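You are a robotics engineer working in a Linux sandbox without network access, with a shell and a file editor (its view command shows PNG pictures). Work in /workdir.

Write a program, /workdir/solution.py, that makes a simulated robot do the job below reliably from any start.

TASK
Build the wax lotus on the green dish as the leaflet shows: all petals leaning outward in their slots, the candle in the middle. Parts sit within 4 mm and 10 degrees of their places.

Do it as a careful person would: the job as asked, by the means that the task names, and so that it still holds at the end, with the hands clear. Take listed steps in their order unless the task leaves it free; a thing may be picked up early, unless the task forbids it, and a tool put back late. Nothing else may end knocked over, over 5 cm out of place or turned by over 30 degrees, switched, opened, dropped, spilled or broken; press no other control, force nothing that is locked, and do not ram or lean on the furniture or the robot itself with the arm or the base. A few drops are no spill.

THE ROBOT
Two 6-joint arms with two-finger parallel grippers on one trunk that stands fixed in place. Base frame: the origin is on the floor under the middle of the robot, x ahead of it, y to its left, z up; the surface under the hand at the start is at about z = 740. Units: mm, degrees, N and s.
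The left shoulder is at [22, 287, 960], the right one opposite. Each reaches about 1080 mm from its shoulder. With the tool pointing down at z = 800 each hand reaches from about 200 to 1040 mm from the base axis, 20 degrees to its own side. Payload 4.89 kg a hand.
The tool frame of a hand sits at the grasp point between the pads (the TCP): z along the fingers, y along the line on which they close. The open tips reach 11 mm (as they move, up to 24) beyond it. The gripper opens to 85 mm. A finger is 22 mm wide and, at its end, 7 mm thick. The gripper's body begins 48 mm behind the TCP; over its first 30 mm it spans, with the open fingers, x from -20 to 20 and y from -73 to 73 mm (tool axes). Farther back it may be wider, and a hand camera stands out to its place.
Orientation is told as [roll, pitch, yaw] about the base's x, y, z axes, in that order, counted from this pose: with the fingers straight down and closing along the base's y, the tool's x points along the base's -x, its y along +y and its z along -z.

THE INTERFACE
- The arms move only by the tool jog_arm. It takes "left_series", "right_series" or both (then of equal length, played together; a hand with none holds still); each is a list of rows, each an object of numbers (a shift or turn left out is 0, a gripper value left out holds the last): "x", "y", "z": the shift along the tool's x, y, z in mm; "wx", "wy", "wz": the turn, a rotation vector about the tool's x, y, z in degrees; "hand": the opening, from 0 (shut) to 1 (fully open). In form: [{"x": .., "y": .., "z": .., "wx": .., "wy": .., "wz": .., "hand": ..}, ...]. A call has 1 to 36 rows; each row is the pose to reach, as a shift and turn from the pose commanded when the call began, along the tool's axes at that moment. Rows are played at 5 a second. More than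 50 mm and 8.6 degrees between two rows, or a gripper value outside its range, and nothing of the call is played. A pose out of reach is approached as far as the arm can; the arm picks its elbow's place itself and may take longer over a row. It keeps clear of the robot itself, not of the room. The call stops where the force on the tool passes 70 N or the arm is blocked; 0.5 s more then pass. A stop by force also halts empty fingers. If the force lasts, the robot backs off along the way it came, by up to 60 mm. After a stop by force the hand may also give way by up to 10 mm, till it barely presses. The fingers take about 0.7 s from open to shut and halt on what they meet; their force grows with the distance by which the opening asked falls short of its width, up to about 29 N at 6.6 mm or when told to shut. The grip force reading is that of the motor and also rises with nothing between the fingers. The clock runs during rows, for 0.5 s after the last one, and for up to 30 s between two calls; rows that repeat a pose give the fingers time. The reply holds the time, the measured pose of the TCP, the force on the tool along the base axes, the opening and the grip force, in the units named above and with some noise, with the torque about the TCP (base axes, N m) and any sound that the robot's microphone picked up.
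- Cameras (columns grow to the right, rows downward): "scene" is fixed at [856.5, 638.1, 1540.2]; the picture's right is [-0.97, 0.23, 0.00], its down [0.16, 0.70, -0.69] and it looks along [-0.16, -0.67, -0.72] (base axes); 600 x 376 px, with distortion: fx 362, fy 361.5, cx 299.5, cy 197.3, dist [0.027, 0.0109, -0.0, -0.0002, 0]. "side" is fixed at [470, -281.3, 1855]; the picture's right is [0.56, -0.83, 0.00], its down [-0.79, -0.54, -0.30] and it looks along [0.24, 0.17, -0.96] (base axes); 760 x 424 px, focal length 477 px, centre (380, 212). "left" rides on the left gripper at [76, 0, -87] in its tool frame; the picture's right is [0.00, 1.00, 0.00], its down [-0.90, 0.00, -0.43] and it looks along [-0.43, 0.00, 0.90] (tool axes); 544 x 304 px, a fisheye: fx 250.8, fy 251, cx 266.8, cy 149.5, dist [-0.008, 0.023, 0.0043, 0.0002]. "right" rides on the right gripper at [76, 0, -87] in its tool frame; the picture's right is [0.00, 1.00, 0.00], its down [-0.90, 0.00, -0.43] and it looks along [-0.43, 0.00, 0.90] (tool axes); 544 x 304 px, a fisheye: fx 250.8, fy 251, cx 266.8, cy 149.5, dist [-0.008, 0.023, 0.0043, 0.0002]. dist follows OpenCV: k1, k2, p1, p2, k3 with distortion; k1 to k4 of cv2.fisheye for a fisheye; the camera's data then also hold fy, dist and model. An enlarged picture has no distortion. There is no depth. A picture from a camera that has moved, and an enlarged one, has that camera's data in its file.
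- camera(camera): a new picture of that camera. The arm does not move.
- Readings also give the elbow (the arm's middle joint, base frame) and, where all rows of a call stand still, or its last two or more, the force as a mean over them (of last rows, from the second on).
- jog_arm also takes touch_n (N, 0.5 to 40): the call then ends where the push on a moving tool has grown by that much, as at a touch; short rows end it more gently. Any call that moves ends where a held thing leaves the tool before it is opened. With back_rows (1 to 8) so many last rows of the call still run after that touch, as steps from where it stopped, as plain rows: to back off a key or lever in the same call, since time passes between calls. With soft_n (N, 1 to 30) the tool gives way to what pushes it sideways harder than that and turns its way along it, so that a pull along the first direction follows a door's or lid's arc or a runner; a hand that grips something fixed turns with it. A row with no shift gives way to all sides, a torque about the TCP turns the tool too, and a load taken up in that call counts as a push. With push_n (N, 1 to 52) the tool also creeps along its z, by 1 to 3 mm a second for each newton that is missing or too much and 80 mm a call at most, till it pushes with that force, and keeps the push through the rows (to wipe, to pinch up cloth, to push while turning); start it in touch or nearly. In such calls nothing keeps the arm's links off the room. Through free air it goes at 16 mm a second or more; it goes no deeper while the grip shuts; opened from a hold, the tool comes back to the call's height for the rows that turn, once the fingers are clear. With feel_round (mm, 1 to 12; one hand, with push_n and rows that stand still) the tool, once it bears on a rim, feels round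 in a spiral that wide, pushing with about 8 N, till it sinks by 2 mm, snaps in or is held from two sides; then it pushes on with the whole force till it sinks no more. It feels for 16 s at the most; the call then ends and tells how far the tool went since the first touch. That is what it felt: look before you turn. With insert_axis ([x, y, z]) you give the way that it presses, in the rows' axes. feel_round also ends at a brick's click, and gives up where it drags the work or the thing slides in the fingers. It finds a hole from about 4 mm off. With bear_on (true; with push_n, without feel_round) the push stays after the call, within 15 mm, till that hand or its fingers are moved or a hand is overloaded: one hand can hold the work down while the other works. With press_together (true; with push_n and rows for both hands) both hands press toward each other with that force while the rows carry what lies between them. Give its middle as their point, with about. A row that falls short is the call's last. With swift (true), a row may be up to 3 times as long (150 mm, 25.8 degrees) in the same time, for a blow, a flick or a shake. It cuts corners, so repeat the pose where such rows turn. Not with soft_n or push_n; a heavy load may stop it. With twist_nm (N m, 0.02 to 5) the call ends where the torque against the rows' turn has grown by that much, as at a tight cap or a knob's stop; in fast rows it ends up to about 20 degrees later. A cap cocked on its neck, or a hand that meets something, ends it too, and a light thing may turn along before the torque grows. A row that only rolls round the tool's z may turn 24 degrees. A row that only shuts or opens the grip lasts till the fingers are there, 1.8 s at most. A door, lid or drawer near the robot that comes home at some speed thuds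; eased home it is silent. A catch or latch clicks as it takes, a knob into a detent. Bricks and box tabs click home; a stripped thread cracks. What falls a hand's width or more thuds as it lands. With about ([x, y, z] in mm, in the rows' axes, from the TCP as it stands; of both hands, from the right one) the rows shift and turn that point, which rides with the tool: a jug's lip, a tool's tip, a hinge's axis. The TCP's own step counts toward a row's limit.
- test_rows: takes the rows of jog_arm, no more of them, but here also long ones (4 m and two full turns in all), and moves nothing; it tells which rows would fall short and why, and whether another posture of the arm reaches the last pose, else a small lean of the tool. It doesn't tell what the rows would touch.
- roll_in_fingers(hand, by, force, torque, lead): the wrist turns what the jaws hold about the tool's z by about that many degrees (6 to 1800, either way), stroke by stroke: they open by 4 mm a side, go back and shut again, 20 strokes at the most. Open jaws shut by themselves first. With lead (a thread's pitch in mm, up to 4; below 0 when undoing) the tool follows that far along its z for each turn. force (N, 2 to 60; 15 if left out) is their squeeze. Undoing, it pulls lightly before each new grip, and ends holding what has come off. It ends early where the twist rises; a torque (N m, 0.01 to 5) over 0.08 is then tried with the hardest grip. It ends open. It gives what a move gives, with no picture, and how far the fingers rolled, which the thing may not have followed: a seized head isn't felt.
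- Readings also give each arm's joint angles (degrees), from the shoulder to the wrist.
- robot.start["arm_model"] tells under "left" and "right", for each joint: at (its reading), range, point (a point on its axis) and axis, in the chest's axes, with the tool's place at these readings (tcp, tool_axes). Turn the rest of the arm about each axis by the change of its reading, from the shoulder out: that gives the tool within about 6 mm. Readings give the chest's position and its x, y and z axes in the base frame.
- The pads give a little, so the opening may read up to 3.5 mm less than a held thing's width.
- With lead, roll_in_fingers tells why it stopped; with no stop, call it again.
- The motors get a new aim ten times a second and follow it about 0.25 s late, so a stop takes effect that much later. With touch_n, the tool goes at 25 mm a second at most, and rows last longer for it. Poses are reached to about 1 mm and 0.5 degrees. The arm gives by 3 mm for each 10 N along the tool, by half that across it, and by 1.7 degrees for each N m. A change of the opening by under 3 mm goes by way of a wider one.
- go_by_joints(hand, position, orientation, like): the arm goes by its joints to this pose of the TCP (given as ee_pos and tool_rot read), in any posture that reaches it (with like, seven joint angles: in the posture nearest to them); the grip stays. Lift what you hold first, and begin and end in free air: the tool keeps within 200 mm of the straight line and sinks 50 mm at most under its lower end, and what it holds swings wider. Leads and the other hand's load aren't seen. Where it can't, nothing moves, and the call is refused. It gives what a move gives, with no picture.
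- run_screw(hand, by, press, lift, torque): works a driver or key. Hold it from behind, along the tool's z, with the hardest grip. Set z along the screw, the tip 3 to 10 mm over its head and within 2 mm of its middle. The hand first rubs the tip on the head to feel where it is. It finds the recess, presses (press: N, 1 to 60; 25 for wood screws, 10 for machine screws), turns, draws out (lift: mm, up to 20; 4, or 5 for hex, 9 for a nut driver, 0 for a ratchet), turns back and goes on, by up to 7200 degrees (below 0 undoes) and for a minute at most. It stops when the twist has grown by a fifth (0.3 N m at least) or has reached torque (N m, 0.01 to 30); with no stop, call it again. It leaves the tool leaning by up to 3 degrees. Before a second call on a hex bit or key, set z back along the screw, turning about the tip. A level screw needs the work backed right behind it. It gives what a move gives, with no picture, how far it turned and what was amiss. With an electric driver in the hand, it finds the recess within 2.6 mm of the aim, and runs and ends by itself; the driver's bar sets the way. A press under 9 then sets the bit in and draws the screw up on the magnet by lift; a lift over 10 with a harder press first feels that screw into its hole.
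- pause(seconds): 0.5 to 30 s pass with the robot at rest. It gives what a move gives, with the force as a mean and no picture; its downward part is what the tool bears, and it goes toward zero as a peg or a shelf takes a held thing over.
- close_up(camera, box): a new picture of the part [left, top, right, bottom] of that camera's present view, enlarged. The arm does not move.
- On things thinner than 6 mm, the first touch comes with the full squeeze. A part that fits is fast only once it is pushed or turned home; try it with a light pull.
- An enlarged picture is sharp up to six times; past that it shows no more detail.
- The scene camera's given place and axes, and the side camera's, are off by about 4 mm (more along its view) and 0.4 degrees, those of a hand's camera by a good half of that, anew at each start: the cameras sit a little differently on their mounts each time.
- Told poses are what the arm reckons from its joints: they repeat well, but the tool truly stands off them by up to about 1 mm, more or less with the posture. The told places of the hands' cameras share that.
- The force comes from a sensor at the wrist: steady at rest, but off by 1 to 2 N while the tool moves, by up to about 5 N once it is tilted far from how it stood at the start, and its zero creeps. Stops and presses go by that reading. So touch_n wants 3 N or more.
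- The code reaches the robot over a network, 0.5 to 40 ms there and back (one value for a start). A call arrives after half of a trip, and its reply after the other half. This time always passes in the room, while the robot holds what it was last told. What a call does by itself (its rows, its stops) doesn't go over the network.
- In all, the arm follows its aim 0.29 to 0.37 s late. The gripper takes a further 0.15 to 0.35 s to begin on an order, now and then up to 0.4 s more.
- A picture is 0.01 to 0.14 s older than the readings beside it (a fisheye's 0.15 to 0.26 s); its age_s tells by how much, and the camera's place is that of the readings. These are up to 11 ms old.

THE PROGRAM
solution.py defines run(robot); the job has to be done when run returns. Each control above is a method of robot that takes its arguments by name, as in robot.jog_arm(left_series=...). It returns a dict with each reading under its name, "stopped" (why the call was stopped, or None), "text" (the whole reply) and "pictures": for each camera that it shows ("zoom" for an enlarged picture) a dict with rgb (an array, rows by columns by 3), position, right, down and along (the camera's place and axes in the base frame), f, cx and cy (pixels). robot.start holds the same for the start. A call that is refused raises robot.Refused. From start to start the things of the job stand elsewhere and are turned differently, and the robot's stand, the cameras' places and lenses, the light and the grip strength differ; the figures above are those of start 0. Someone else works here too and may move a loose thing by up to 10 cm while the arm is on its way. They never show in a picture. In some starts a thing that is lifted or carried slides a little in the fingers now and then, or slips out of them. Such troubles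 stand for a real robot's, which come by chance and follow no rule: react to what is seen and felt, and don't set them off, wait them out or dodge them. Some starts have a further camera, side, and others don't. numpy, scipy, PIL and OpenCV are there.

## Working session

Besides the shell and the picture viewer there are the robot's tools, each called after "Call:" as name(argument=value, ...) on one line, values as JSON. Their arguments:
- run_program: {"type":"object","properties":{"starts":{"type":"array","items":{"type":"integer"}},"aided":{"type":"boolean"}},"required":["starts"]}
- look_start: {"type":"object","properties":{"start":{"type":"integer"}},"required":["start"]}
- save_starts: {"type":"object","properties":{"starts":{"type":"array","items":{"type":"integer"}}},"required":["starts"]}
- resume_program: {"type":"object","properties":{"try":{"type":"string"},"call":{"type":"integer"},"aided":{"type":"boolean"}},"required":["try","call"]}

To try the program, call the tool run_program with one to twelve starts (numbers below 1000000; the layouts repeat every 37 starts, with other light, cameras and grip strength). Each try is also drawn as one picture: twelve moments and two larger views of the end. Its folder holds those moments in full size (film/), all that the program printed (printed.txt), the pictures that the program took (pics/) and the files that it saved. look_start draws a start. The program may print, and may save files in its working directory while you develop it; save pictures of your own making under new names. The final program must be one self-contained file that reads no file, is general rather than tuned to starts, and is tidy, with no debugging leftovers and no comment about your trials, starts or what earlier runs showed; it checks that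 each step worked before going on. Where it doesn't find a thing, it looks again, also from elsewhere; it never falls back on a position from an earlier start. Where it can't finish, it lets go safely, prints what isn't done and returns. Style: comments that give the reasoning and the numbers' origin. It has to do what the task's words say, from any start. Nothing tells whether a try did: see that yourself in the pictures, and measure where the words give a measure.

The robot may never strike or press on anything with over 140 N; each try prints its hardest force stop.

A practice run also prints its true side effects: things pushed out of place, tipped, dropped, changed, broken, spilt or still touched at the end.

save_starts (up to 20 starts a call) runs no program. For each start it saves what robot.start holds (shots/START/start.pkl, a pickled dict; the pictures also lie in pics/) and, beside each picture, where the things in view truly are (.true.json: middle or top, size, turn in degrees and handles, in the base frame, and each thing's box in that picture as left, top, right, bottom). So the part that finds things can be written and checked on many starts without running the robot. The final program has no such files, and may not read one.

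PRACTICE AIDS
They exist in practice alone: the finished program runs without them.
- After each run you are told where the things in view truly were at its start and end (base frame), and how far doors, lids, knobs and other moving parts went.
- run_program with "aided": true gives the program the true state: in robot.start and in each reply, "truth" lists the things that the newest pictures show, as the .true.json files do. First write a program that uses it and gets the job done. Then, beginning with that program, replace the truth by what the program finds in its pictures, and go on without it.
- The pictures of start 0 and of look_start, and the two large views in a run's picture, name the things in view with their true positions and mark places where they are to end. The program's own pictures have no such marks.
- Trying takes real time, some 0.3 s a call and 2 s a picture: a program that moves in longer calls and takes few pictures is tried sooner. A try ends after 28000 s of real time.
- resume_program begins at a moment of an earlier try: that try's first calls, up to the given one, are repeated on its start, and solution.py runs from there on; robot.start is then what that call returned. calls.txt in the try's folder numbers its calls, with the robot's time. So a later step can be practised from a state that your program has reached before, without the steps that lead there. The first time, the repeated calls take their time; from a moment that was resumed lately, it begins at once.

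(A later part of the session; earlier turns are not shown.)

```bash
cd /workdir; cat src/find.py
```

```text
# ---------------------------------------------------------------- finding things in pictures
class Thing:
    """Something on the table. colour names the test for its material; slot tells where it has been built in."""

    def __init__(self, kind, pose, shape=None):
        self.kind, self.colour, self.pose, self.shape = kind, kind, pose, shape or SHAPES[kind]
        self.views, self.quality, self.slot, self.moves = [], 1., None, 0

    def at(self, pose):
        """A copy at another pose."""
        other = copy.copy(self)
        other.pose = pose
        return other

    def in_any_light(self):
        """A copy with the looser colour test that white wax needs where it does not lie flat."""
        other = copy.copy(self)
        other.colour = 'pale' if self.kind == 'white' else self.kind
        return other

    @property
    def middle(self):
        return self.pose(self.shape.middle)

    @property
    def cloud(self):
        return self.pose(self.shape.cloud)

    @property
    def lowest(self):
        return self.pose(self.shape.vertices)[:, 2].min()

    def on_table(self):
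        """Its pose, raised if the fit has let it sink into the table."""
        return self.pose.shifted(UP * max(0, TABLE - self.lowest))

    def mask(self, view, margin_mm):
        mask = self.shape.silhouette(view.project(self.pose(self.shape.vertices)), view.size)[0]
        return cv2.dilate(mask, np.ones((2 * round(margin_mm * view.scale(self.middle)) + 1,) * 2)) > 0

    def shown(self, view):
        """The part of it that a view shows, from 0 to 1."""
        return view.shows(self.pose(self.shape.few)).mean()


def part_score(step, inside, outside):
    """A part's outline: a step in colour above the grain, its material inside and preferably none outside."""
    return np.sqrt(np.maximum(np.linalg.norm(step, axis=-1) - 0.03, 0)) * (0.15 + inside) * (1.1 - outside)


def outline_edges(view, thing, pose, reach_mm, pace_mm):
    """The shown outline points of a thing, where each was found in the picture, the normals, the scores."""
    scale = view.scale(pose(thing.shape.middle))
    points, normals = thing.shape.outline(view.project(pose(thing.shape.vertices)), pace_mm * scale)
    shown = view.shows(pose(points), 3)
    points, normals = points[shown], normals[shown]
    pixels = view.project(pose(points))
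    if not len(points):
        return points, pixels, normals, np.zeros(0)
    offsets, scores = find_edges(view, thing.colour, pixels, normals, max(1.5, reach_mm * scale), part_score)
    return points, pixels + normals * offsets[:, None], normals, scores


def fit(thing, views, reaches, spread=(8, 8, 8, 20, 20, 20), axes=np.eye(3), pivot=None, pace=3.):
    """A copy of the thing, moved until its outline lies on the edges in the views.

    spread tells how far it may be off, in mm along and degrees about the axes, which meet in the pivot.
    Three more values tell how far the last view may be off, if the other arm took it."""
    frame = Pose(axes, thing.middle if pivot is None else pivot)
    spread, local = np.array(spread, float), frame.inv() @ thing.pose

    def moved(x):
        if len(x) > 6:
            views[-1].pose = views[-1].mounted.shifted(x[6:])
        return frame @ Pose(turn(x[3:6]), x[:3]) @ local

    def misses(x):
        pose = moved(x)
        return np.concatenate([((view.project(pose(points[ok])) - pixels[ok]) * normals[ok]).sum(1) / view.scale(frame.p)
                               for view, (points, pixels, normals, scores) in zip(views, edges) for ok in [scores > 0.03]])

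    x = 0 * spread
    for reach in reaches:
        edges = [outline_edges(view, thing, moved(x), reach, pace / view.scale(frame.p) ** 0.7) for view in views]
        x = solve(misses, spread, reach / 2, x)
    fitted = thing.at(moved(x))
    fitted.views, fitted.quality = views, agreement(fitted, views)
    return fitted


def agreement(thing, views):
    """From 0 to 1: how much of the shown outline lies on edges, and how much of the inside has the right colour."""
    rim, face = [np.zeros(1)], [np.zeros(1)]
    for view in views:
        points, pixels, _, scores = outline_edges(view, thing, thing.pose, 2., 2.)
        off = np.linalg.norm(view.project(thing.pose(points)) - pixels, axis=1)
        rim.append(ramp(scores, 0.02, 0.1) / (1 + (off / (0.6 + 0.5 * view.scale(thing.middle))) ** 4))
        few = thing.pose(thing.shape.few)
        colour = view.sample(cv2.dilate(view.share(thing.colour), np.ones((3, 3))), view.project(few)[None])[0]
        face.append(colour[view.shows(few)])
    return np.concatenate(rim).mean() * math.sqrt(np.concatenate(face).mean())


# The way up, in a part's own frame, when it is left to itself: a petal lies on its tab's end and its tip.
RESTING = {'red': rot_x(42.4) @ UP, 'pink': rot_x(62) @ UP, 'white': rot_x(79.5) @ UP, 'candle': UP}


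def guesses(kind, view, blob, distance, count):
    """Poses of a part that could explain a blob (a mask) which lies this far from the camera, best first.

    The picture is resampled square to the blob's ray, 1.5 mm a cell. A pose scores for each bit of outline
    on the colour's border, and loses for outline off it and for inside points off the colour."""
    shape, ray = SHAPES[kind], unit(view.rays(np.argwhere(blob).mean(0)[::-1]))
    across = unit(cross(view.pose.R[:, 1], ray))
    frame = Pose(np.c_[across, cross(ray, across), ray], view.pose.p + ray * distance)
    grid = frame(plan_grid((0, 0), 135, 135, 1.5, 0))
    pixels = view.project(grid)
    colour = np.uint8(view.sample(view.share(kind), pixels) > 0.5)
    shown = view.shows(grid)
    depth = 1.5 * sum(cv2.distanceTransform(m, cv2.DIST_L2, 3) for m in (colour, 1 - colour))
    layers = np.float32([np.exp(-((depth - 1.4) / 2.5) ** 2) - np.where(colour, 0.3, 0.5), np.where(colour, 0.1, -0.8)])
    layers[:, ~shown] = 0
    spots = np.argwhere(cv2.dilate(view.sample(np.uint8(blob), pixels), np.ones((3, 3)))[40:-40:2, 40:-40:2]) * 2
    if not len(spots):
        return []
    turns, stencils = shape.stencils
    scores = stencils @ np.stack([layers[:, v:v + 81, u:u + 81].ravel() for v, u in spots], 1)
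    ups = np.array(turns).transpose(0, 2, 1) @ frame.R[2]
    resting = np.nonzero(ups @ RESTING[kind] > 0.95)[0]             # the usual lie always gets its turn
    poses = []
    for k in [*resting[np.argsort(-scores.max(1)[resting])[:6]], *np.argsort(-scores.max(1))[:600]]:
        R, middle = frame.R @ turns[k], grid[tuple(spots[scores[k].argmax()] + 40)]
        if all(np.linalg.norm(middle - other(shape.middle)) > 12 or np.trace(R.T @ other.R) < 2.7 for other in poses):
            poses.append(Pose(R, middle - R @ shape.middle))        # a trace of 2.7 is a turn of 32 degrees
            if len(poses) == count:
                break
    return poses


def seat(kind, pose, view, views):
    """Slide a guess along its ray, to the height over the table at which the views see most of its colour."""
    shape = SHAPES[kind]
    few, ray = pose(shape.few), unit(pose(shape.middle) - view.pose.p)
    heights = np.arange(0, 76, 3.)
    shifts = (TABLE + heights - pose(shape.vertices)[:, 2].min())[:, None] / ray[2] * ray
    colour = sum(other.sample(other.share(kind), other.project(few + shifts[:, None])).mean(1) for other in views)
    return pose.shifted(shifts[np.argmax(colour - heights / 1000)])


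def best_views(thing, views, count=3):
    """A few views that show a thing well and from different sides; the newest are preferred."""
    ray = lambda view: unit(thing.middle - view.pose.p)
    rated = {view: thing.shown(view) - ray(view)[2] + min(view.scale(thing.middle), 3) / 6
             for view in views if thing.shown(view) > 0.55 and ray(view)[2] < -0.45}
    chosen = []
    while rated and len(chosen) < count:
        chosen.append(max(rated, key=lambda v: rated[v] + min([40] + [angle(ray(v), ray(c)) for c in chosen]) / 50))
        del rated[chosen[-1]]
    return chosen


def likelihood(thing):
    """A fit's quality, with a bonus for the usual lie and a charge for sinking into the table."""
    usual = thing.pose.R[2] @ RESTING[thing.kind] > 0.97
    return thing.quality + 0.07 * usual - 0.03 * max(0, TABLE - 1.5 - thing.lowest)


def settled(thing):
    """A part in its usual lie on the bare table has only its place and its heading free; so fitted, it is more exact."""
    up = thing.pose.R @ RESTING[thing.kind]
    if angle(up, UP) > 9 or abs(thing.lowest - TABLE) > 3.5:
        return thing
    pivot = Pose(p=thing.middle)
    flat = thing.at(pivot @ Pose(turn(unit(cross(up, UP) + 1e-9) * angle(up, UP))) @ pivot.inv() @ thing.pose)
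    flat = fit(flat.at(flat.pose.shifted(UP * (TABLE - flat.lowest))), thing.views, (2.5, 1.5, 1), (5, 5, 0.3, 0.01, 0.01, 3))
    return flat if flat.quality > thing.quality - 0.05 else thing


def right_way_up(candle):
    """The candle's ends look alike but for the 10 mm of wick, which shows as fine detail beyond one of them."""
    def wick(thing):
        points = thing.pose(plan_grid((0, 0), 2, 2, 1, 0).reshape(-1, 1, 3) + UP * (CANDLE_HEIGHT + np.c_[5:10]))
        total = 0.
        for view in thing.views:
            bright, scale = view.colours()[..., 1], view.scale(thing.middle)
            total += view.sample(abs(blur(bright, 0.4 * scale) - blur(bright, 1.5 * scale)), view.project(points)).mean()
        return total

    ways = candle, candle.at(candle.pose @ Pose(rot_x(180), UP * CANDLE_HEIGHT))
    return max(ways, key=wick if abs(candle.pose.R[2, 2]) < 0.5 else lambda way: way.pose.R[2, 2])


def identify(kind, view, blob, views):
    """The part that explains a blob best in all views, or None."""
    distance = np.linalg.norm(view.meet(np.argwhere(blob)[::7, ::-1]).mean(0) - view.pose.p)
    trials = []
    for pose in guesses(kind, view, blob, distance, 12):
        thing = Thing(kind, seat(kind, pose, view, views))
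        chosen = trials[0].views if trials and np.linalg.norm(trials[0].middle - thing.middle) < 25 else \
            best_views(thing, views)
        if chosen:
            trials.append(fit(thing, chosen, (5, 3.5, 2), pace=4.))
    trials = [fit(t, t.views, (2.5, 1.5, 1)) for t in sorted(trials, key=likelihood)[-3:]]
    best = max((t for t in trials if t.lowest > TABLE - 5), key=likelihood, default=None)
    return best and settled(right_way_up(best) if kind == 'candle' else best)


def mosaic(views, image, grid):
    """The median, on a grid of points, of image(view) over the views that show each point."""
    stack = [np.where(view.shows(grid, 4), view.sample(image(view), view.project(grid)), np.inf) for view in views]
    stack = np.sort(stack, 0)
    middle = np.take_along_axis(stack, np.maximum(np.isfinite(stack).sum(0) - 1, 0)[None] // 2, 0)[0]
    return np.float32(np.where(np.isfinite(middle), middle, 0))


def find_rectangle(plan, grid, size, yaws, open_end=False):
    """Where a filled rectangle stands out most on a plan: its score from 0 to 1, and its pose on the table.

    With open_end, what lies beyond its far side does not count."""
    pace = grid[0, 1, 0] - grid[0, 0, 0]
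    half = math.ceil((math.hypot(*size) / 2 + 15) / pace)
    padded = cv2.copyMakeBorder(plan, *[half] * 4, cv2.BORDER_CONSTANT)
    best = (0., None)
    for yaw in yaws:
        local = plan_grid((0, 0), half * pace, half * pace, pace, 0) @ rot_z(yaw)
        out = (abs(local[..., :2]) - np.array(size) / 2).max(-1)
        inner, outer = (-20 < out) & (out < 0), (0 < out) & (out < 12) & ~(open_end & (local[..., 0] > size[0] / 2))
        pattern = np.float32(inner / inner.sum() - outer / outer.sum())
        _, score, _, (u, v) = cv2.minMaxLoc(cv2.matchTemplate(padded, pattern, cv2.TM_CCORR))
        if score > best[0]:
            best = (score, Pose(rot_z(yaw), [*grid[v, u, :2], TABLE]))
    return best


# The racks that the petals came in: the board's size, and the x and y of its slotted posts.
RACKS = (((249, 198), (-99.5, -4.5, 90.5), (-75, 0, 75)), ((129, 192), (-40, 40), (-72, 0, 72)),
         ((50, 272), (0,), (-111.2, -55.6, 0, 55.6, 111.2)))
BOARD, POST = 12., 24.
LEVEL = (5, 5, 0.01, 0.01, 0.01, 3)                     # the spread of a thing that stands flat on the table


@functools.lru_cache(maxsize=None)
def rack_shape(size, xs, ys):
    posts = [block(5.6, 9.5, BOARD, POST, pose=Pose(p=[x, y, 0])) for x in xs for y in ys]
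    return Shape(3.5, block(size[0] / 2, size[1] / 2, 0, BOARD, 0.8), *posts)


def fit_rack(rack, views):
    """The rack, fitted to the views that show a good deal of it; None if there are none."""
    views = [view for view in views if rack.shown(view) > 0.3]
    return fit(rack, views, (5, 3, 1.5), LEVEL, pace=5.) if views else None


def find_racks(views, grid):
    wood, racks = mosaic(views, lambda view: view.share('wood'), grid), []
    for size, xs, ys in RACKS:
        score, pose = find_rectangle(wood, grid, size, range(-90, 90, 2))
        if score > 0.45:
            rack = Thing('wood', pose, rack_shape(size, xs, ys))
            rack.pose = (fit_rack(rack, views) or rack).pose
            racks.append(rack)
            wood[(abs(rack.pose.inv()(grid)[..., :2]) < np.array(size) / 2 + 5).all(-1)] = 0
    return racks


def find_leaflet(views, grid):
    """The leaflet is a card of 422 by 315 mm that leans back by 26 degrees; seen from above, it hides a wedge."""
    paper = lambda view: sum(view.share(kind) for kind in ('white', 'red', 'pink', 'green')).clip(0, 1)
    score, pose = find_rectangle(mosaic(views, paper, grid), grid, (60, 422), range(-30, 31), open_end=True)
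    if score < 0.25:
        return None
    wedge = hull([[x - 32, y, z] for y in (-213, 213) for x, z in ((0, 0), (138, 284), (145, 284), (145, 0))])
    return Thing('paper', pose, Shape(8., wedge))


def leaflet_screen(leaflet):
    return leaflet.pose @ Pose(rot_y(26), [-30, 0, 0]), (np.array([[0, 0, 160.]]), np.array([[3, 216, 163.]]))


def find_borders(views, grid):
    """The table's four borders (near, far, right, left): each is the first long dark or tinted line from its middle.

    The foot of a wall shows as a dark line too, so all but the near one are kept off like walls."""
    bright = mosaic(views, lambda view: view.colours()[..., 1] * (1 - view.share('wood')), grid)
    borders = []
    for axis, least in ((0, 300), (1, 450)):
        places = grid[0, :, 0] if axis == 0 else grid[:, 0, 1]
        lines = bright if axis == 0 else bright.T
        lines = lines[len(lines) // 8:-len(lines) // 8]
        for way in (-1, 1):
            drop = np.median(np.roll(lines, 3 * way, 1) - lines, 0)
            off = way * (places - places.mean())
            found = (off > least) & (drop > 0.1)
            borders.append(places.mean() + way * off[found].min(initial=off.max()))
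    return borders


def inside(borders, points):
    """How far points lie inside the table's borders."""
    x, y = points[..., 0], points[..., 1]
    return np.minimum.reduce([x - borders[0], borders[1] - x, y - borders[2], borders[3] - y])


COUNTS = {'red': 8, 'pink': 6, 'white': 5, 'candle': 1}
GOOD = 0.55                                             # a right fit rates 0.65 to 0.95, a wrong one below 0.5


def blobs(kind, view, things, borders):
    """Patches of a part's colour on the table that no known thing explains, as masks; whole ones first."""
    scale = view.scale(view.lift(view.centre, TABLE))
    mask = view.share(kind) > 0.5
    for thing in things:
        if thing.kind in (kind, 'paper') or (thing.kind, kind) == ('red', 'pink'):
            mask &= ~thing.mask(view, 6 if thing.kind == 'paper' else 2.5)
    size = max(2, round(2.5 * scale))
    count, labels = cv2.connectedComponents(cv2.morphologyEx(np.uint8(mask), cv2.MORPH_OPEN, np.ones((size, size))))
    found = []
    for k in np.nonzero(np.bincount(labels.ravel())[1:] > 60 * scale ** 2)[0] + 1:
        points = view.meet(np.argwhere(labels == k)[::7, ::-1])
        middle, shown = points.mean(0), view.shows(points, 4).mean()
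        area = 7 * len(points) * shown / view.scale(middle) ** 2
        if area > 170 and inside(borders, middle) > 28:
            whole = view.shows(middle + (points - middle) * 1.25, 4).mean()
            found.append((whole - unit(middle - view.pose.p)[2] / 2, middle, labels == k))
    return found


def discover(views, things, borders):
    """Add the parts that the views show to things. Returns the places of patches that stayed unexplained."""
    puzzles = []
    for kind in COUNTS:
        tried = []
        while True:
            fresh = lambda view, middle: not any(view is v and np.linalg.norm(middle - m) < 8 for v, m in tried) and \
                sum(np.linalg.norm(middle - m) < 20 for _, m in tried) < 3
            queue = sorted(((*blob, view) for view in views for blob in blobs(kind, view, things, borders)
                            if fresh(view, blob[1])), key=lambda blob: -blob[0])
            done = []
            for _, middle, blob, view in queue:
                if all(np.linalg.norm(middle - other) > 75 for other in done):
                    thing = identify(kind, view, blob, views)
                    if thing and thing.quality > GOOD and not any(overlap(thing, other) for other in things):
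                        things.append(Thing(kind, thing.on_table()))
                    else:
                        tried.append((view, middle))
                    done.append(middle)
            if not done:
                break
        puzzles += [(kind, middle) for view in views for _, middle, _ in blobs(kind, view, things, borders)]
    return puzzles


def overlap(a, b):
    """Whether two fits claim the same part."""
    if a.kind != b.kind or np.linalg.norm(a.middle - b.middle) > 60:
        return False
    return (cKDTree(b.cloud).query(a.pose(a.shape.few))[0] < 3).mean() > 0.5
```

```bash
cd /workdir; cat src/plan.py
```

```text
# ---------------------------------------------------------------- grasps, and the room that they need
FLIP = Pose(rot_z(180))                                 # the same grasp with the camera on the other side
SINK = {'red': 11.4, 'pink': 11.4, 'white': 11.4, 'candle': 18.3}    # how deep a part goes into its slot
MAX_TILT = 58.                                          # beyond that the hand camera nears the table
CRUISE = TABLE + 115                                    # clears the standing candle and the flower, both 97 mm high
HOVER = 120.                                            # from this far back the camera sees past the fingers
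MEETING = np.array([-200., 0, 165])                     # from the dish to where the two hands meet
PUSH = 40.                                              # that much of a push makes room for a finger
UPRIGHT_REACH = 890.                                    # 30 mm less than the farthest point of the table that an upright tool gets to
SETTING = ('edges', 'tip', 'top')                       # the grasps that leave the tab free
NEVER = math.inf


class Grasp:
    """The tool's pose in a part's frame, the part's width there, and a cost that grows with the risk.

    play is the gap between each open finger and the part; settled is the pose once the pads have squared it."""

    def __init__(self, kind, name, pose, width, play, cost=0., settled=None):
        self.kind, self.name, self.pose, self.width, self.play, self.cost = kind, name, pose, width, play, cost
        self.settled, self.opening = settled or pose, round(width + 2 * play)
        self.release = round(width + (4.4 if name == 'edges' else 8))      # there is little room in the flower

    def both_ways(self):
        return self, Grasp(self.kind, self.name, self.pose @ FLIP, self.width, self.play, self.cost, self.settled @ FLIP)

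    def fits(self):
        """Whether the fingers meet the part only where they are meant to. A cupped blade fills no flat gap."""
        width = self.opening - 3 if self.name in ('tip', 'side') else self.width + 1
        cloud = SHAPES[self.kind].cloud
        return min(box_gap(self.settled.inv()(cloud), *hand_boxes(width)),
                   box_gap(self.pose.inv()(cloud), *hand_boxes(self.opening - 1))) > -0.1


def fan(kind, name, spot, closing, first, angles, width, plays, cost, depths, offsets=(0,), slants=(0,)):
    """Grasps on one spot. The tool comes along `first`, turned about the closing line by each angle;
    the spot lies `depth` behind the finger tips and `offset` off the pads' middle."""
    closing = unit(closing)
    for a, depth, offset, slant in itertools.product(angles, depths, offsets, slants):
        z = turn(closing * a) @ unit(first)
        R = np.c_[cross(closing, z), closing, z]
        pose, settled = (Pose(axes, spot - axes @ [offset, 0, tip_reach(width) - depth]) for axes in (R @ rot_x(slant), R))
        hold = min(depth, 11 - abs(offset))             # the spot's distance from the pad's border
        risk = max(0, 7 - hold) ** 2 / 12 + abs(offset) / 40 + abs(slant) * width / 300
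        for play in plays:
            yield Grasp(kind, name, pose, width, play, cost + risk + max(0, 3.5 - play) / 2, settled)


@functools.lru_cache(maxsize=None)
def grasps_of(kind):
    X, Y, around = np.eye(3)[0], np.eye(3)[1], range(-180, 180, 10)
    if kind == 'candle':
        return [grasp for bearing in range(0, 360, 15) for grasp in
                fan(kind, 'top', UP * (CANDLE_HEIGHT - 12), rot_z(bearing) @ X, -UP, range(0, 91, 15), 22., (7, 3), 0, (8,))]
    width, length = 2 * BLADES[kind][0], BLADES[kind][1]
    rim, collar = blade_surface(kind, 0.5, 1.)[0] * [0, 1, 1], 16.5 * UP
    spine, normal = blade_surface(kind, 1 - 9 / length, 0.)
    # Across a cupped blade the pads stand some 5 mm apart.
    # A white petal's edges lie only 7 mm over the table, and it rolls out from under a finger that stands higher.
    depths, slants = ((6.2, 8), (0,)) if kind == 'white' else ((3.5, 5.5, 8), (0, -7, 7))
    found = [*fan(kind, 'edges', rim, X, -UP, around, width, (4.5, 2), 0, depths, (-6, 0, 6), slants),
             *fan(kind, 'collar', collar, X, -UP, around, 15., (3.5, 1.5), 0.3, (2.5, 4.5, 7), (-7.5, -4, 0, 4, 7.5), (0, -9, 9, -20, 20)),
             *fan(kind, 'flat', collar - 2 * UP, Y, UP, range(-120, 121, 15), 6.8, (4.5, 2), 1, (4, 7), (-6, 0, 6)),
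             *fan(kind, 'tip', spine + normal, normal, cross(X, normal), range(-30, 31, 15), 5., (9,), 0.5, (9,))]
    # From the tab's end to the tip is 68 to 82 mm, which the fingers just span.
    tip = blade_surface(kind, 1., 0.)[0]
    span = np.ptp(SHAPES[kind].vertices @ unit(tip))
    middle = tip / 2 + unit(tip) * (np.linalg.norm(tip) - span) / 2 + 0.5 * RESTING[kind]
    found += fan(kind, 'ends', middle, tip, cross(tip, X), around, span, (min(4.5, 42.5 - span / 2),), 1, (1.6, 2.2, 5), (-5, 0, 5))
    for side in (1, -1):
        (edge, inner), normal = blade_surface(kind, 0.5, np.array([side, side * (1 - 20 / width)]))
        closing = cross(inner - edge, cross(X, normal[0]))
        found += fan(kind, 'side', (edge + inner) / 2, closing, inner - edge, range(-45, 46, 15), 3.5, (6,), 2, (5,))
    return found


@functools.lru_cache(maxsize=None)
def hand_wires(opening, shut):
    """Points along the edges of the fingers' boxes."""
    steps = np.linspace(-1, 1, 9)
    cube = np.array([np.roll([a, b, t], k) for k in range(3) for a in (-1, 1) for b in (-1, 1) for t in steps])
    middles, halves = hand_boxes(opening, shut)
    return (middles[:10, None] + halves[:10, None] * cube).reshape(-1, 3)


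def gap_between(a, b):
    """The least gap between the fingers of two hands that hold one part by these grasps."""
    return min(box_gap((v.settled.inv() @ u.settled)(hand_wires(u.opening, u.width)), *hand_boxes(v.opening, v.width))
               for u, v in ((a, b), (b, a)))


def tightness(gap, enough):
    """A cost for a narrow gap: none from `enough` on, 3 at a touch."""
    return 3 * max(0., 1 - gap / enough) ** 2


def tilt_of(pose):
    return math.degrees(math.acos(max(-1., min(1., -pose.R[2, 2]))))


def finger_tips(pose, opening, shut=None):
    """The height of the fingers' lowest point."""
    middles, halves = (boxes[:8] for boxes in hand_boxes(opening, shut))
    return (middles @ pose.R[2] - halves @ abs(pose.R[2])).min() + pose.p[2]


def tips_at(R, point):
    """The pose with these axes at which the shut fingers end over a point, and reach down to its height."""
    pose = Pose(R, point).backed(tip_reach(0))
    return pose.shifted(UP * (point[2] - finger_tips(pose, 0)))


def dish_shape():
    posts = [block(*SLOT_OUT, -12, 0, pose=slot) for kind in RINGS for slot in slots_of(kind)]
    tiers = [lathe((DISH_RADIUS, 0), (DISH_RADIUS, 11.5), (60, 13)), lathe((47, 0), (47, 21)), lathe((32, 0), (32, 29)),
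             lathe((SOCKET_OUT, 0), (SOCKET_OUT, SOCKET_TOP))]
    return Shape(2.5, *tiers, *posts)


def mouths_of(kind, dish):
    """The slots for a kind of part, in the base frame."""
    return [dish @ mouth for mouth in (slots_of(kind) if kind in RINGS else [Pose(p=UP * SOCKET_TOP)])]


def seated(kind, mouth):
    """A part's pose in its slot. The slot's play lets a petal lean outward by 5 degrees."""
    return mouth @ (Pose(rot_x(-5), [0, -0.5, 0]) if kind in RINGS else Pose()).shifted(-SINK[kind] * UP)


def in_place(part, pose):
    """Whether a part stands at a pose, within the task's 4 mm and 10 degrees less a margin. A candle may be spun."""
    off, turned = part.pose.gap(pose)
    off = min(off, np.linalg.norm(part.middle - part.at(pose).middle))      # in the flower the tab is often hidden
    return off < 3.5 and (turned if part.kind in RINGS else angle(part.pose.R[:, 2], pose.R[:, 2])) < 9


class Room:
    """The table, the walls and the given things, for measuring the free space around a hand or an arm."""

    def __init__(self, things, borders):
        self.points = np.concatenate([thing.cloud for thing in things] + [np.zeros((1, 3))])
        self.tree, self.coarse = (cKDTree(points, balanced_tree=False) for points in (self.points, self.points[::7]))
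        self.borders = borders

    def finger_gap(self, pose, opening, shut=None):
        gap = min(10., 8 * (finger_tips(pose, opening, shut) - TABLE))    # a touch on the table does no harm
        if gap > 0:
            middles, halves = (boxes[:8] for boxes in hand_boxes(opening, shut))
            span = (abs(middles) + halves).max(0) + 6
            near = self.points[self.tree.query_ball_point(pose([0, 0, -6]), math.hypot(span[1], 32), return_sorted=False)]
            near = (near - pose.p) @ pose.R
            gap = min(gap, box_gap(near[(abs(near) < span).all(1)], middles, halves))
        return gap

    def hand_gap(self, pose, opening):
        """The gap around the gripper's body, by its boxes; they fit more closely than its balls."""
        middles, halves = (boxes[8:] for boxes in hand_boxes(opening))
        near = self.coarse.data[self.coarse.query_ball_point(pose([0, 0, -100]), 125, return_sorted=False)]
        lowest = (middles @ pose.R[2] - halves @ abs(pose.R[2])).min() + pose.p[2]
        return min(lowest - TABLE, box_gap((near - pose.p) @ pose.R, middles, halves) - 1)

    def body_gap(self, balls, first=0):
        """The gap from balls to the walls and, for those from `first` on, to the table and the things."""
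        x, y, z, r = balls.T
        # The neighbour's table on the left holds only low things, so the arm may reach over it a little.
        walls = np.minimum.reduce([self.borders[1] - x, y - self.borders[2], self.borders[3] + 130 - y]) - r
        things = np.minimum(z[first:] - TABLE, self.coarse.query(balls[first:, :3], distance_upper_bound=95)[0] - 1)
        return min(walls.min(), (things - r[first:]).min())

    def part_gap(self, points):
        return min(self.tree.query(points, distance_upper_bound=40)[0].min(), 40)

    def nearness(self, points, reach):
        """From 0, where nothing is within reach of the points, to 1, where all of them touch something."""
        return 1 - np.minimum(self.tree.query(points, distance_upper_bound=reach)[0], reach).mean() / reach

    def covers(self, part):
        """Whether something stands in the way of lifting a part straight up."""
        return self.part_gap((part.cloud[::3] + UP * np.arange(8, 70, 4)[:, None, None]).reshape(-1, 3)) < 1.3


# ---------------------------------------------------------------- choosing how to move a part
class Planner:
    """Rates the ways to pick one part up, to pass it to the other hand and to set it into a free slot."""

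    def __init__(self, job, part, more=()):
        self.job, self.part, self.kind = job, part, part.kind
        others = [thing for thing in job.things if thing is not part] + list(more)
        self.room = Room(others, job.borders)
        self.parked = {hand: hand.other.balls(hand.other.home) for hand in job.hands}
        # Where a part has fallen into the flower, the fingers have to count on the other petals' play.
        self.give = 3.5 * (bool(job.built()) and job.in_flower(part))
        self.slots, self.slot_costs, self.crowdings = [], {}, {}
        for index, mouth in job.free_slots(self.kind):
            shape = part.at(seated(self.kind, mouth)).cloud
            loose = Room([thing for thing in job.loose() if thing is not part], job.borders).part_gap(shape)
            spins = range(0, 360, 90) if self.kind == 'candle' else (0,)
            self.slots += [(2 * tightness(loose, 30), index, spin, mouth) for spin in spins if loose > 2]

    def stance(self, hand, opening, *poses, other=None):
        """The cost of the arm's standing at the first pose and passing the others, with the other arm at home or as given."""
        gap = 99.
        for pose in (poses[0], *map(hand.eased, poses[1:])):
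            balls = arm_balls(hand, pose, opening)
            if balls is None:
                return NEVER
            apart = ball_gap(balls, self.parked[hand]) - 15 if other is None else ball_gap(balls, other)
            around = self.room.body_gap(balls)
            if around < 15:
                around = min(self.room.body_gap(balls, len(hand_balls(opening))), self.room.hand_gap(pose, opening))
            gap = min(gap, around, apart)
        return tightness(gap, 15) if gap > 0 else NEVER

    def crowding(self, grasp):
        """What it costs that the fingers have little room at this grasp, or that a like one has failed."""
        if grasp not in self.crowdings:
            pose, cost = self.part.pose @ grasp.pose, NEVER
            gap = self.room.finger_gap(pose, grasp.opening, grasp.width)
            above = (self.room.finger_gap(pose.shifted(UP * h), grasp.width) for h in (15, 35))
            if gap > 0.3 - self.give and all(room > -self.give for room in above) and grasp.fits:
                cost = tightness(gap, 5) + 2 * sum(np.linalg.norm(pose.p - other.p) < 10 and pose.R[:, 2] @ other.R[:, 2] > 0.94
                                                   for other in self.job.failed)
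            self.crowdings[grasp] = cost
        return self.crowdings[grasp]

    def picks(self, hands, names=None):
        """The ways to pick the part up, as (least cost of this and all later ones, cost, hand, grasp)."""
        grasps = grasps_of(self.kind)
        tilts = np.degrees(np.arccos(np.clip([-self.part.pose.R[2] @ grasp.pose.R[:, 2] for grasp in grasps], -1, 1)))
        queue = sorted((grasp.cost + (tilt / 35) ** 2, k, False) for k, (grasp, tilt) in enumerate(zip(grasps, tilts))
                       if tilt < MAX_TILT and (names is None or grasp.name in names))
        while queue and queue[0][0] < 10:
            bound, k, rated = heapq.heappop(queue)
            if not rated:
                heapq.heappush(queue, (bound + self.crowding(grasps[k]), k, True))
                continue
            for hand, way in itertools.product(hands, grasps[k].both_ways):
                pose = self.part.pose @ way.pose
                stance = self.stance(hand, way.opening, pose, pose.backed(HOVER), pose.shifted(UP * (CRUISE - TABLE)))
                if stance < NEVER:
                    yield bound, bound + stance + abs(hand.roll(pose) - hand.roll(hand.aim)) / 500, hand, way

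    def best_pick(self, hands):
        best = (NEVER, None, None)
        for bound, *option in self.picks(hands):
            if bound > best[0]:
                break
            best = min(best, tuple(option), key=lambda option: option[0])
        return best

    def best_slot(self, hand, grasp):
        """For a part held so: the least cost of setting it in, with the slot's index and the part's spin in it."""
        if (hand, grasp) not in self.slot_costs:
            best, tilt = (NEVER, None, None), tilt_of(grasp.settled)
            # The camera sees a petal's tab only from its inner side, or from 24 degrees or more beside it.
            eye = grasp.settled(CAMERA.p)
            blind = eye[1] > 0 if grasp.name == 'edges' else 2 * (abs(eye[0]) < 0.43 * eye[2]) * (self.kind in RINGS)
            for cost, index, spin, mouth in self.slots if tilt < MAX_TILT and grasp.name in SETTING else ():
                cost += (tilt / 35) ** 2 + 2 * blind
                pose = mouth @ Pose(rot_z(spin), -SINK[self.kind] * UP) @ grasp.settled
                if cost < best[0]:
                    # The neighbours have play in their slots, so an opening finger may push them a little.
                    gap = min(self.room.finger_gap(pose, grasp.release, grasp.width) + 1.5,
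                              *(self.room.finger_gap(pose.shifted(UP * h), grasp.width) for h in (8, 20)))
                    cost += tightness(gap, 4) if gap > -0.3 else NEVER
                if cost < best[0]:
                    cost += self.stance(hand, grasp.release, pose, pose.backed(70), pose.shifted(UP * 100))
                    best = min(best, (cost, index, spin), key=lambda option: option[0])
            self.slot_costs[hand, grasp] = best
        return self.slot_costs[hand, grasp]

    def meeting_cost(self, giver, held, grasp, pose):
        """The cost of passing the part, which is at this pose, from the giver's grasp to the other hand's."""
        give, take = pose @ held.settled, pose @ grasp.pose
        giving, taking = arm_balls(giver, give, held.opening), arm_balls(giver.other, take, grasp.opening)
        if giving is None or taking is None or ball_gap(giving, taking) < 0:
            return NEVER
        return self.stance(giver, held.opening, give, give.backed(90), other=taking) / 2 + \
            self.stance(giver.other, grasp.opening, take, take.backed(HOVER), other=giving) / 2

    def best_meeting(self, giver, held):
        """The best hand-over of a part held so: its cost, the other hand's grasp and the part's pose.

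        The two tools form a V over the table in front of the dish, each leaning to its own side."""
        options = []
        for grasp in grasps_of(self.kind):
            between = angle(grasp.pose.R[:, 2], held.settled.R[:, 2])
            if grasp.name in ('edges', 'tip') and grasp.cost < 0.6 and tilt_of(grasp.pose) < 45 and 60 < between < 150 \
                    and grasp.fits and (gap := gap_between(held, grasp)) > 3:
                cost = grasp.cost + ((between - 100) / 35) ** 2 + tightness(gap - 2, 6)
                options += [(cost + self.best_slot(giver.other, way)[0], way) for way in grasp.both_ways]
        best, place = (NEVER, None, None), self.job.dish.pose.p + MEETING
        # The two hands' bodies stand the same way to each other however the part is turned.
        body = lambda grasp: np.c_[grasp.settled(hand_balls(grasp.opening)[:, :3]), hand_balls(grasp.opening)[:, 3]]
        options = [(cost, grasp) for cost, grasp in options if ball_gap(body(held), body(grasp)) > 1]
        for cost, grasp in sorted(options, key=lambda option: option[0])[:5]:
            a, b = held.settled.R[:, 2], grasp.pose.R[:, 2]
            across, up = unit(a - b) * giver.sign, -unit(a + b)
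            for leaning in LEANINGS:
                extra = np.linalg.norm(leaning) / 50
                if cost + extra >= best[0]:
                    break
                R = turn(leaning) @ np.array([cross(across, up), across, up])
                pose = Pose(R, place - R @ self.part.shape.middle)
                best = min(best, (cost + extra + self.meeting_cost(giver, held, grasp, pose), grasp, pose),
                           key=lambda option: option[0])
        return best

    def best_plan(self, hands):
        """The best pick from which the part gets into a slot: (cost, hand, grasp). A hand-over costs 2.5 more."""
        best = (NEVER, None, None)
        for bound, cost, hand, grasp in self.picks(hands, SETTING):
            if bound > best[0]:
                break
            best = min(best, (cost + self.best_slot(hand, grasp)[0], hand, grasp), key=lambda option: option[0])
        # For a hand-over it matters how the tool stands to the part; of like grasps only the best is rated.
        rated = []
        for bound, cost, hand, grasp in self.picks(hands) if self.kind in RINGS else ():
            if bound + 3.5 > best[0] or len(rated) > 30:
                break
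            sort = (hand, grasp.name, *np.round(grasp.settled.R[:, 0], 2))
            if cost + 3.5 < best[0] and all(sort != other or cost < before - 1 for other, before in rated):
                rated.append((sort, cost))
                best = min(best, (cost + 2.5 + self.best_meeting(hand, grasp)[0], hand, grasp), key=lambda option: option[0])
        return best

    def pushes(self):
        """Ways to push the part: (cost, place of the finger tips' first touch, direction, the fingers' heading, length)."""
        job, cloud, middle = self.job, self.part.cloud, self.part.middle
        few, wedged = cloud[::4], self.room.nearness(cloud[::4], 4)
        strays = [rack.pose.p - job.rack_places[rack.shape] for rack in job.racks() if Room([rack], job.borders).part_gap(few) < 30]
        for bearing, length in itertools.product(range(0, 360, 10), (PUSH, PUSH / 2)):
            way, across = rot_z(bearing).T[:2]
            end = middle + way * length
            # The part should not run into things, and should end in the open and within an upright tool's reach.
            cost = 60 * max(0, *(self.room.nearness(few + way * along, 4) - wedged for along in np.arange(8, length + 1, 8)))
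            cost += 10 * self.room.nearness(few + way * length, 30) + 5 * (inside(job.borders, end) < 85) + 25 / length
            cost += max(0, min(np.linalg.norm((end - hand.base)[:2]) for hand in job.hands) - UPRIGHT_REACH) / 12
            # It may take a rack along, too light to be felt, and that has to stay within the task's 50 mm.
            cost += sum(max(0, np.linalg.norm(stray + way * length) - max(42, np.linalg.norm(stray))) for stray in strays)
            # The tips go just over the table or a rack's board; higher up they ride over a petal and pin it down.
            for height, aside, (heading, half) in itertools.product(TABLE + 1.4 + np.array([0, BOARD / 2, BOARD]),
                                                                    range(-20, 21, 4), ((0, 7), (90, 11))):
                ahead = cloud[(abs((cloud - middle) @ across - aside) < half - 2) & (cloud[:, 2] > height + 2.5)]
                if len(ahead):
                    first = ahead[np.argmin(ahead @ way)]
                    point = np.r_[(middle + across * aside + way * ((first - middle) @ way))[:2], height]
                    tried = sum((np.linalg.norm(point - other) < 20) * (1.5 * (way @ before > 0.85) + (abs(height - other[2]) < 1))
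                                for other, before in job.pushed)
                    risk = abs((first - middle) @ across) / 8 + abs(aside) / 20 + (11 - half) / 10 + tried + \
                        max(0, height - self.part.lowest) / 8 + tightness(ahead[:, 2].max() - height - 2.5, 6)
                    yield cost + risk, point, way, bearing + heading, length

    def best_push(self, hands):
        """For a part that the fingers cannot get around: a hand, a pose of its shut fingers
        beside the part, the shift with which they push it into the open, and where they meet it."""
        best, cloud = (NEVER, None, None, None, None), self.part.cloud
        for cost, point, way, heading, length in sorted(self.pushes(), key=lambda option: option[0]):
            if cost >= best[0]:
                break
            ready = lambda back, R=rot_z(heading) @ DOWN: tips_at(R, point - way * back)
            back = next((back for back in range(9, 30, 2) if box_gap(ready(back).inv()(cloud), *hand_boxes(0)) > 2), 0)
            # On their way the fingers may graze things, which are all loose.
            if not back or any(self.room.finger_gap(ready(at), 0) < -2 for at in range(back, 9 - int(length), -8)):
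                continue
            shift = way * (length + back - 9)
            for lean, flip, hand in itertools.product((0, 12, 24), (0, 180), hands):
                pose = ready(back, rot_y(-lean) @ rot_z(heading + flip) @ DOWN)
                pose = ready(back, max((hand.eased(pose.shifted(shift * t), point) for t in (0, 1)), key=tilt_of).R)
                total = cost + tilt_of(pose) / 15 + abs(hand.roll(pose) - hand.roll(hand.aim)) / 300
                if total < best[0] and (gap := self.room.finger_gap(pose, 0)) > 0.5:
                    total += tightness(gap, 3) + self.stance(hand, 0, hand.eased(pose), pose.shifted(shift), pose.backed(HOVER))
                    best = min(best, (total, hand, pose, shift, point), key=lambda option: option[0])
        return best[1:]

    def best_spot(self, hand, held):
        """The tool pose that lays the part down on a free patch of the table, as nearly in its usual lie as may be."""
        job, rest = self.job, held.settled.R.T @ RESTING[self.kind]
        # The tool leans about its closing line only, so that no finger gets under the part.
        lean = math.degrees(math.atan2(rest[0], -rest[2])) if abs(rest[1]) < 0.8 else 0
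        lay = rot_y(np.clip(lean, -45, 45) if abs(lean) < 125 else 0)
        spots = plan_grid(job.dish.pose.p - [80, 0, 0], 240, 480, 30, TABLE).reshape(-1, 3)
        free = cKDTree(self.room.points[::5, :2]).query(spots[:, :2])[0]
        free = np.minimum.reduce([free, inside(job.borders, spots), np.linalg.norm(spots - job.dish.pose.p, axis=1) - 130])
        # Both arms turn most freely around the place where they meet.
        handy = (hand.aim.p + 2 * (job.dish.pose.p + MEETING)) / 3
        costs = np.linalg.norm((spots - handy)[:, :2], axis=1) / 150 + np.maximum(0, 110 - free) / 15
        best = (NEVER, None)
        for k, yaw in itertools.product(np.argsort(costs)[:25], range(0, 360, 45)):
            part = self.part.at(Pose(rot_z(yaw) @ DOWN @ lay) @ held.settled.inv())
            pose = part.pose @ held.settled
            low = min(part.lowest, finger_tips(pose, held.opening, held.width))
            pose = pose.shifted(spots[k] - [*part.middle[:2], low])
            cost = costs[k] + abs(hand.roll(pose) - hand.roll(hand.aim)) / 200
            if cost < best[0]:
                cost += self.stance(hand, held.opening, pose, pose.backed(HOVER), pose.shifted(UP * (CRUISE - TABLE)))
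                best = min(best, (cost, pose), key=lambda option: option[0])
        return best[1]


# Turns of the V that the two tools form at a hand-over, smallest first.
LEANINGS = sorted(itertools.product((0, -15, 15, -30, 30), (0, -20, 20, -40), (0, -25, 25, -50, 50)), key=np.linalg.norm)
```

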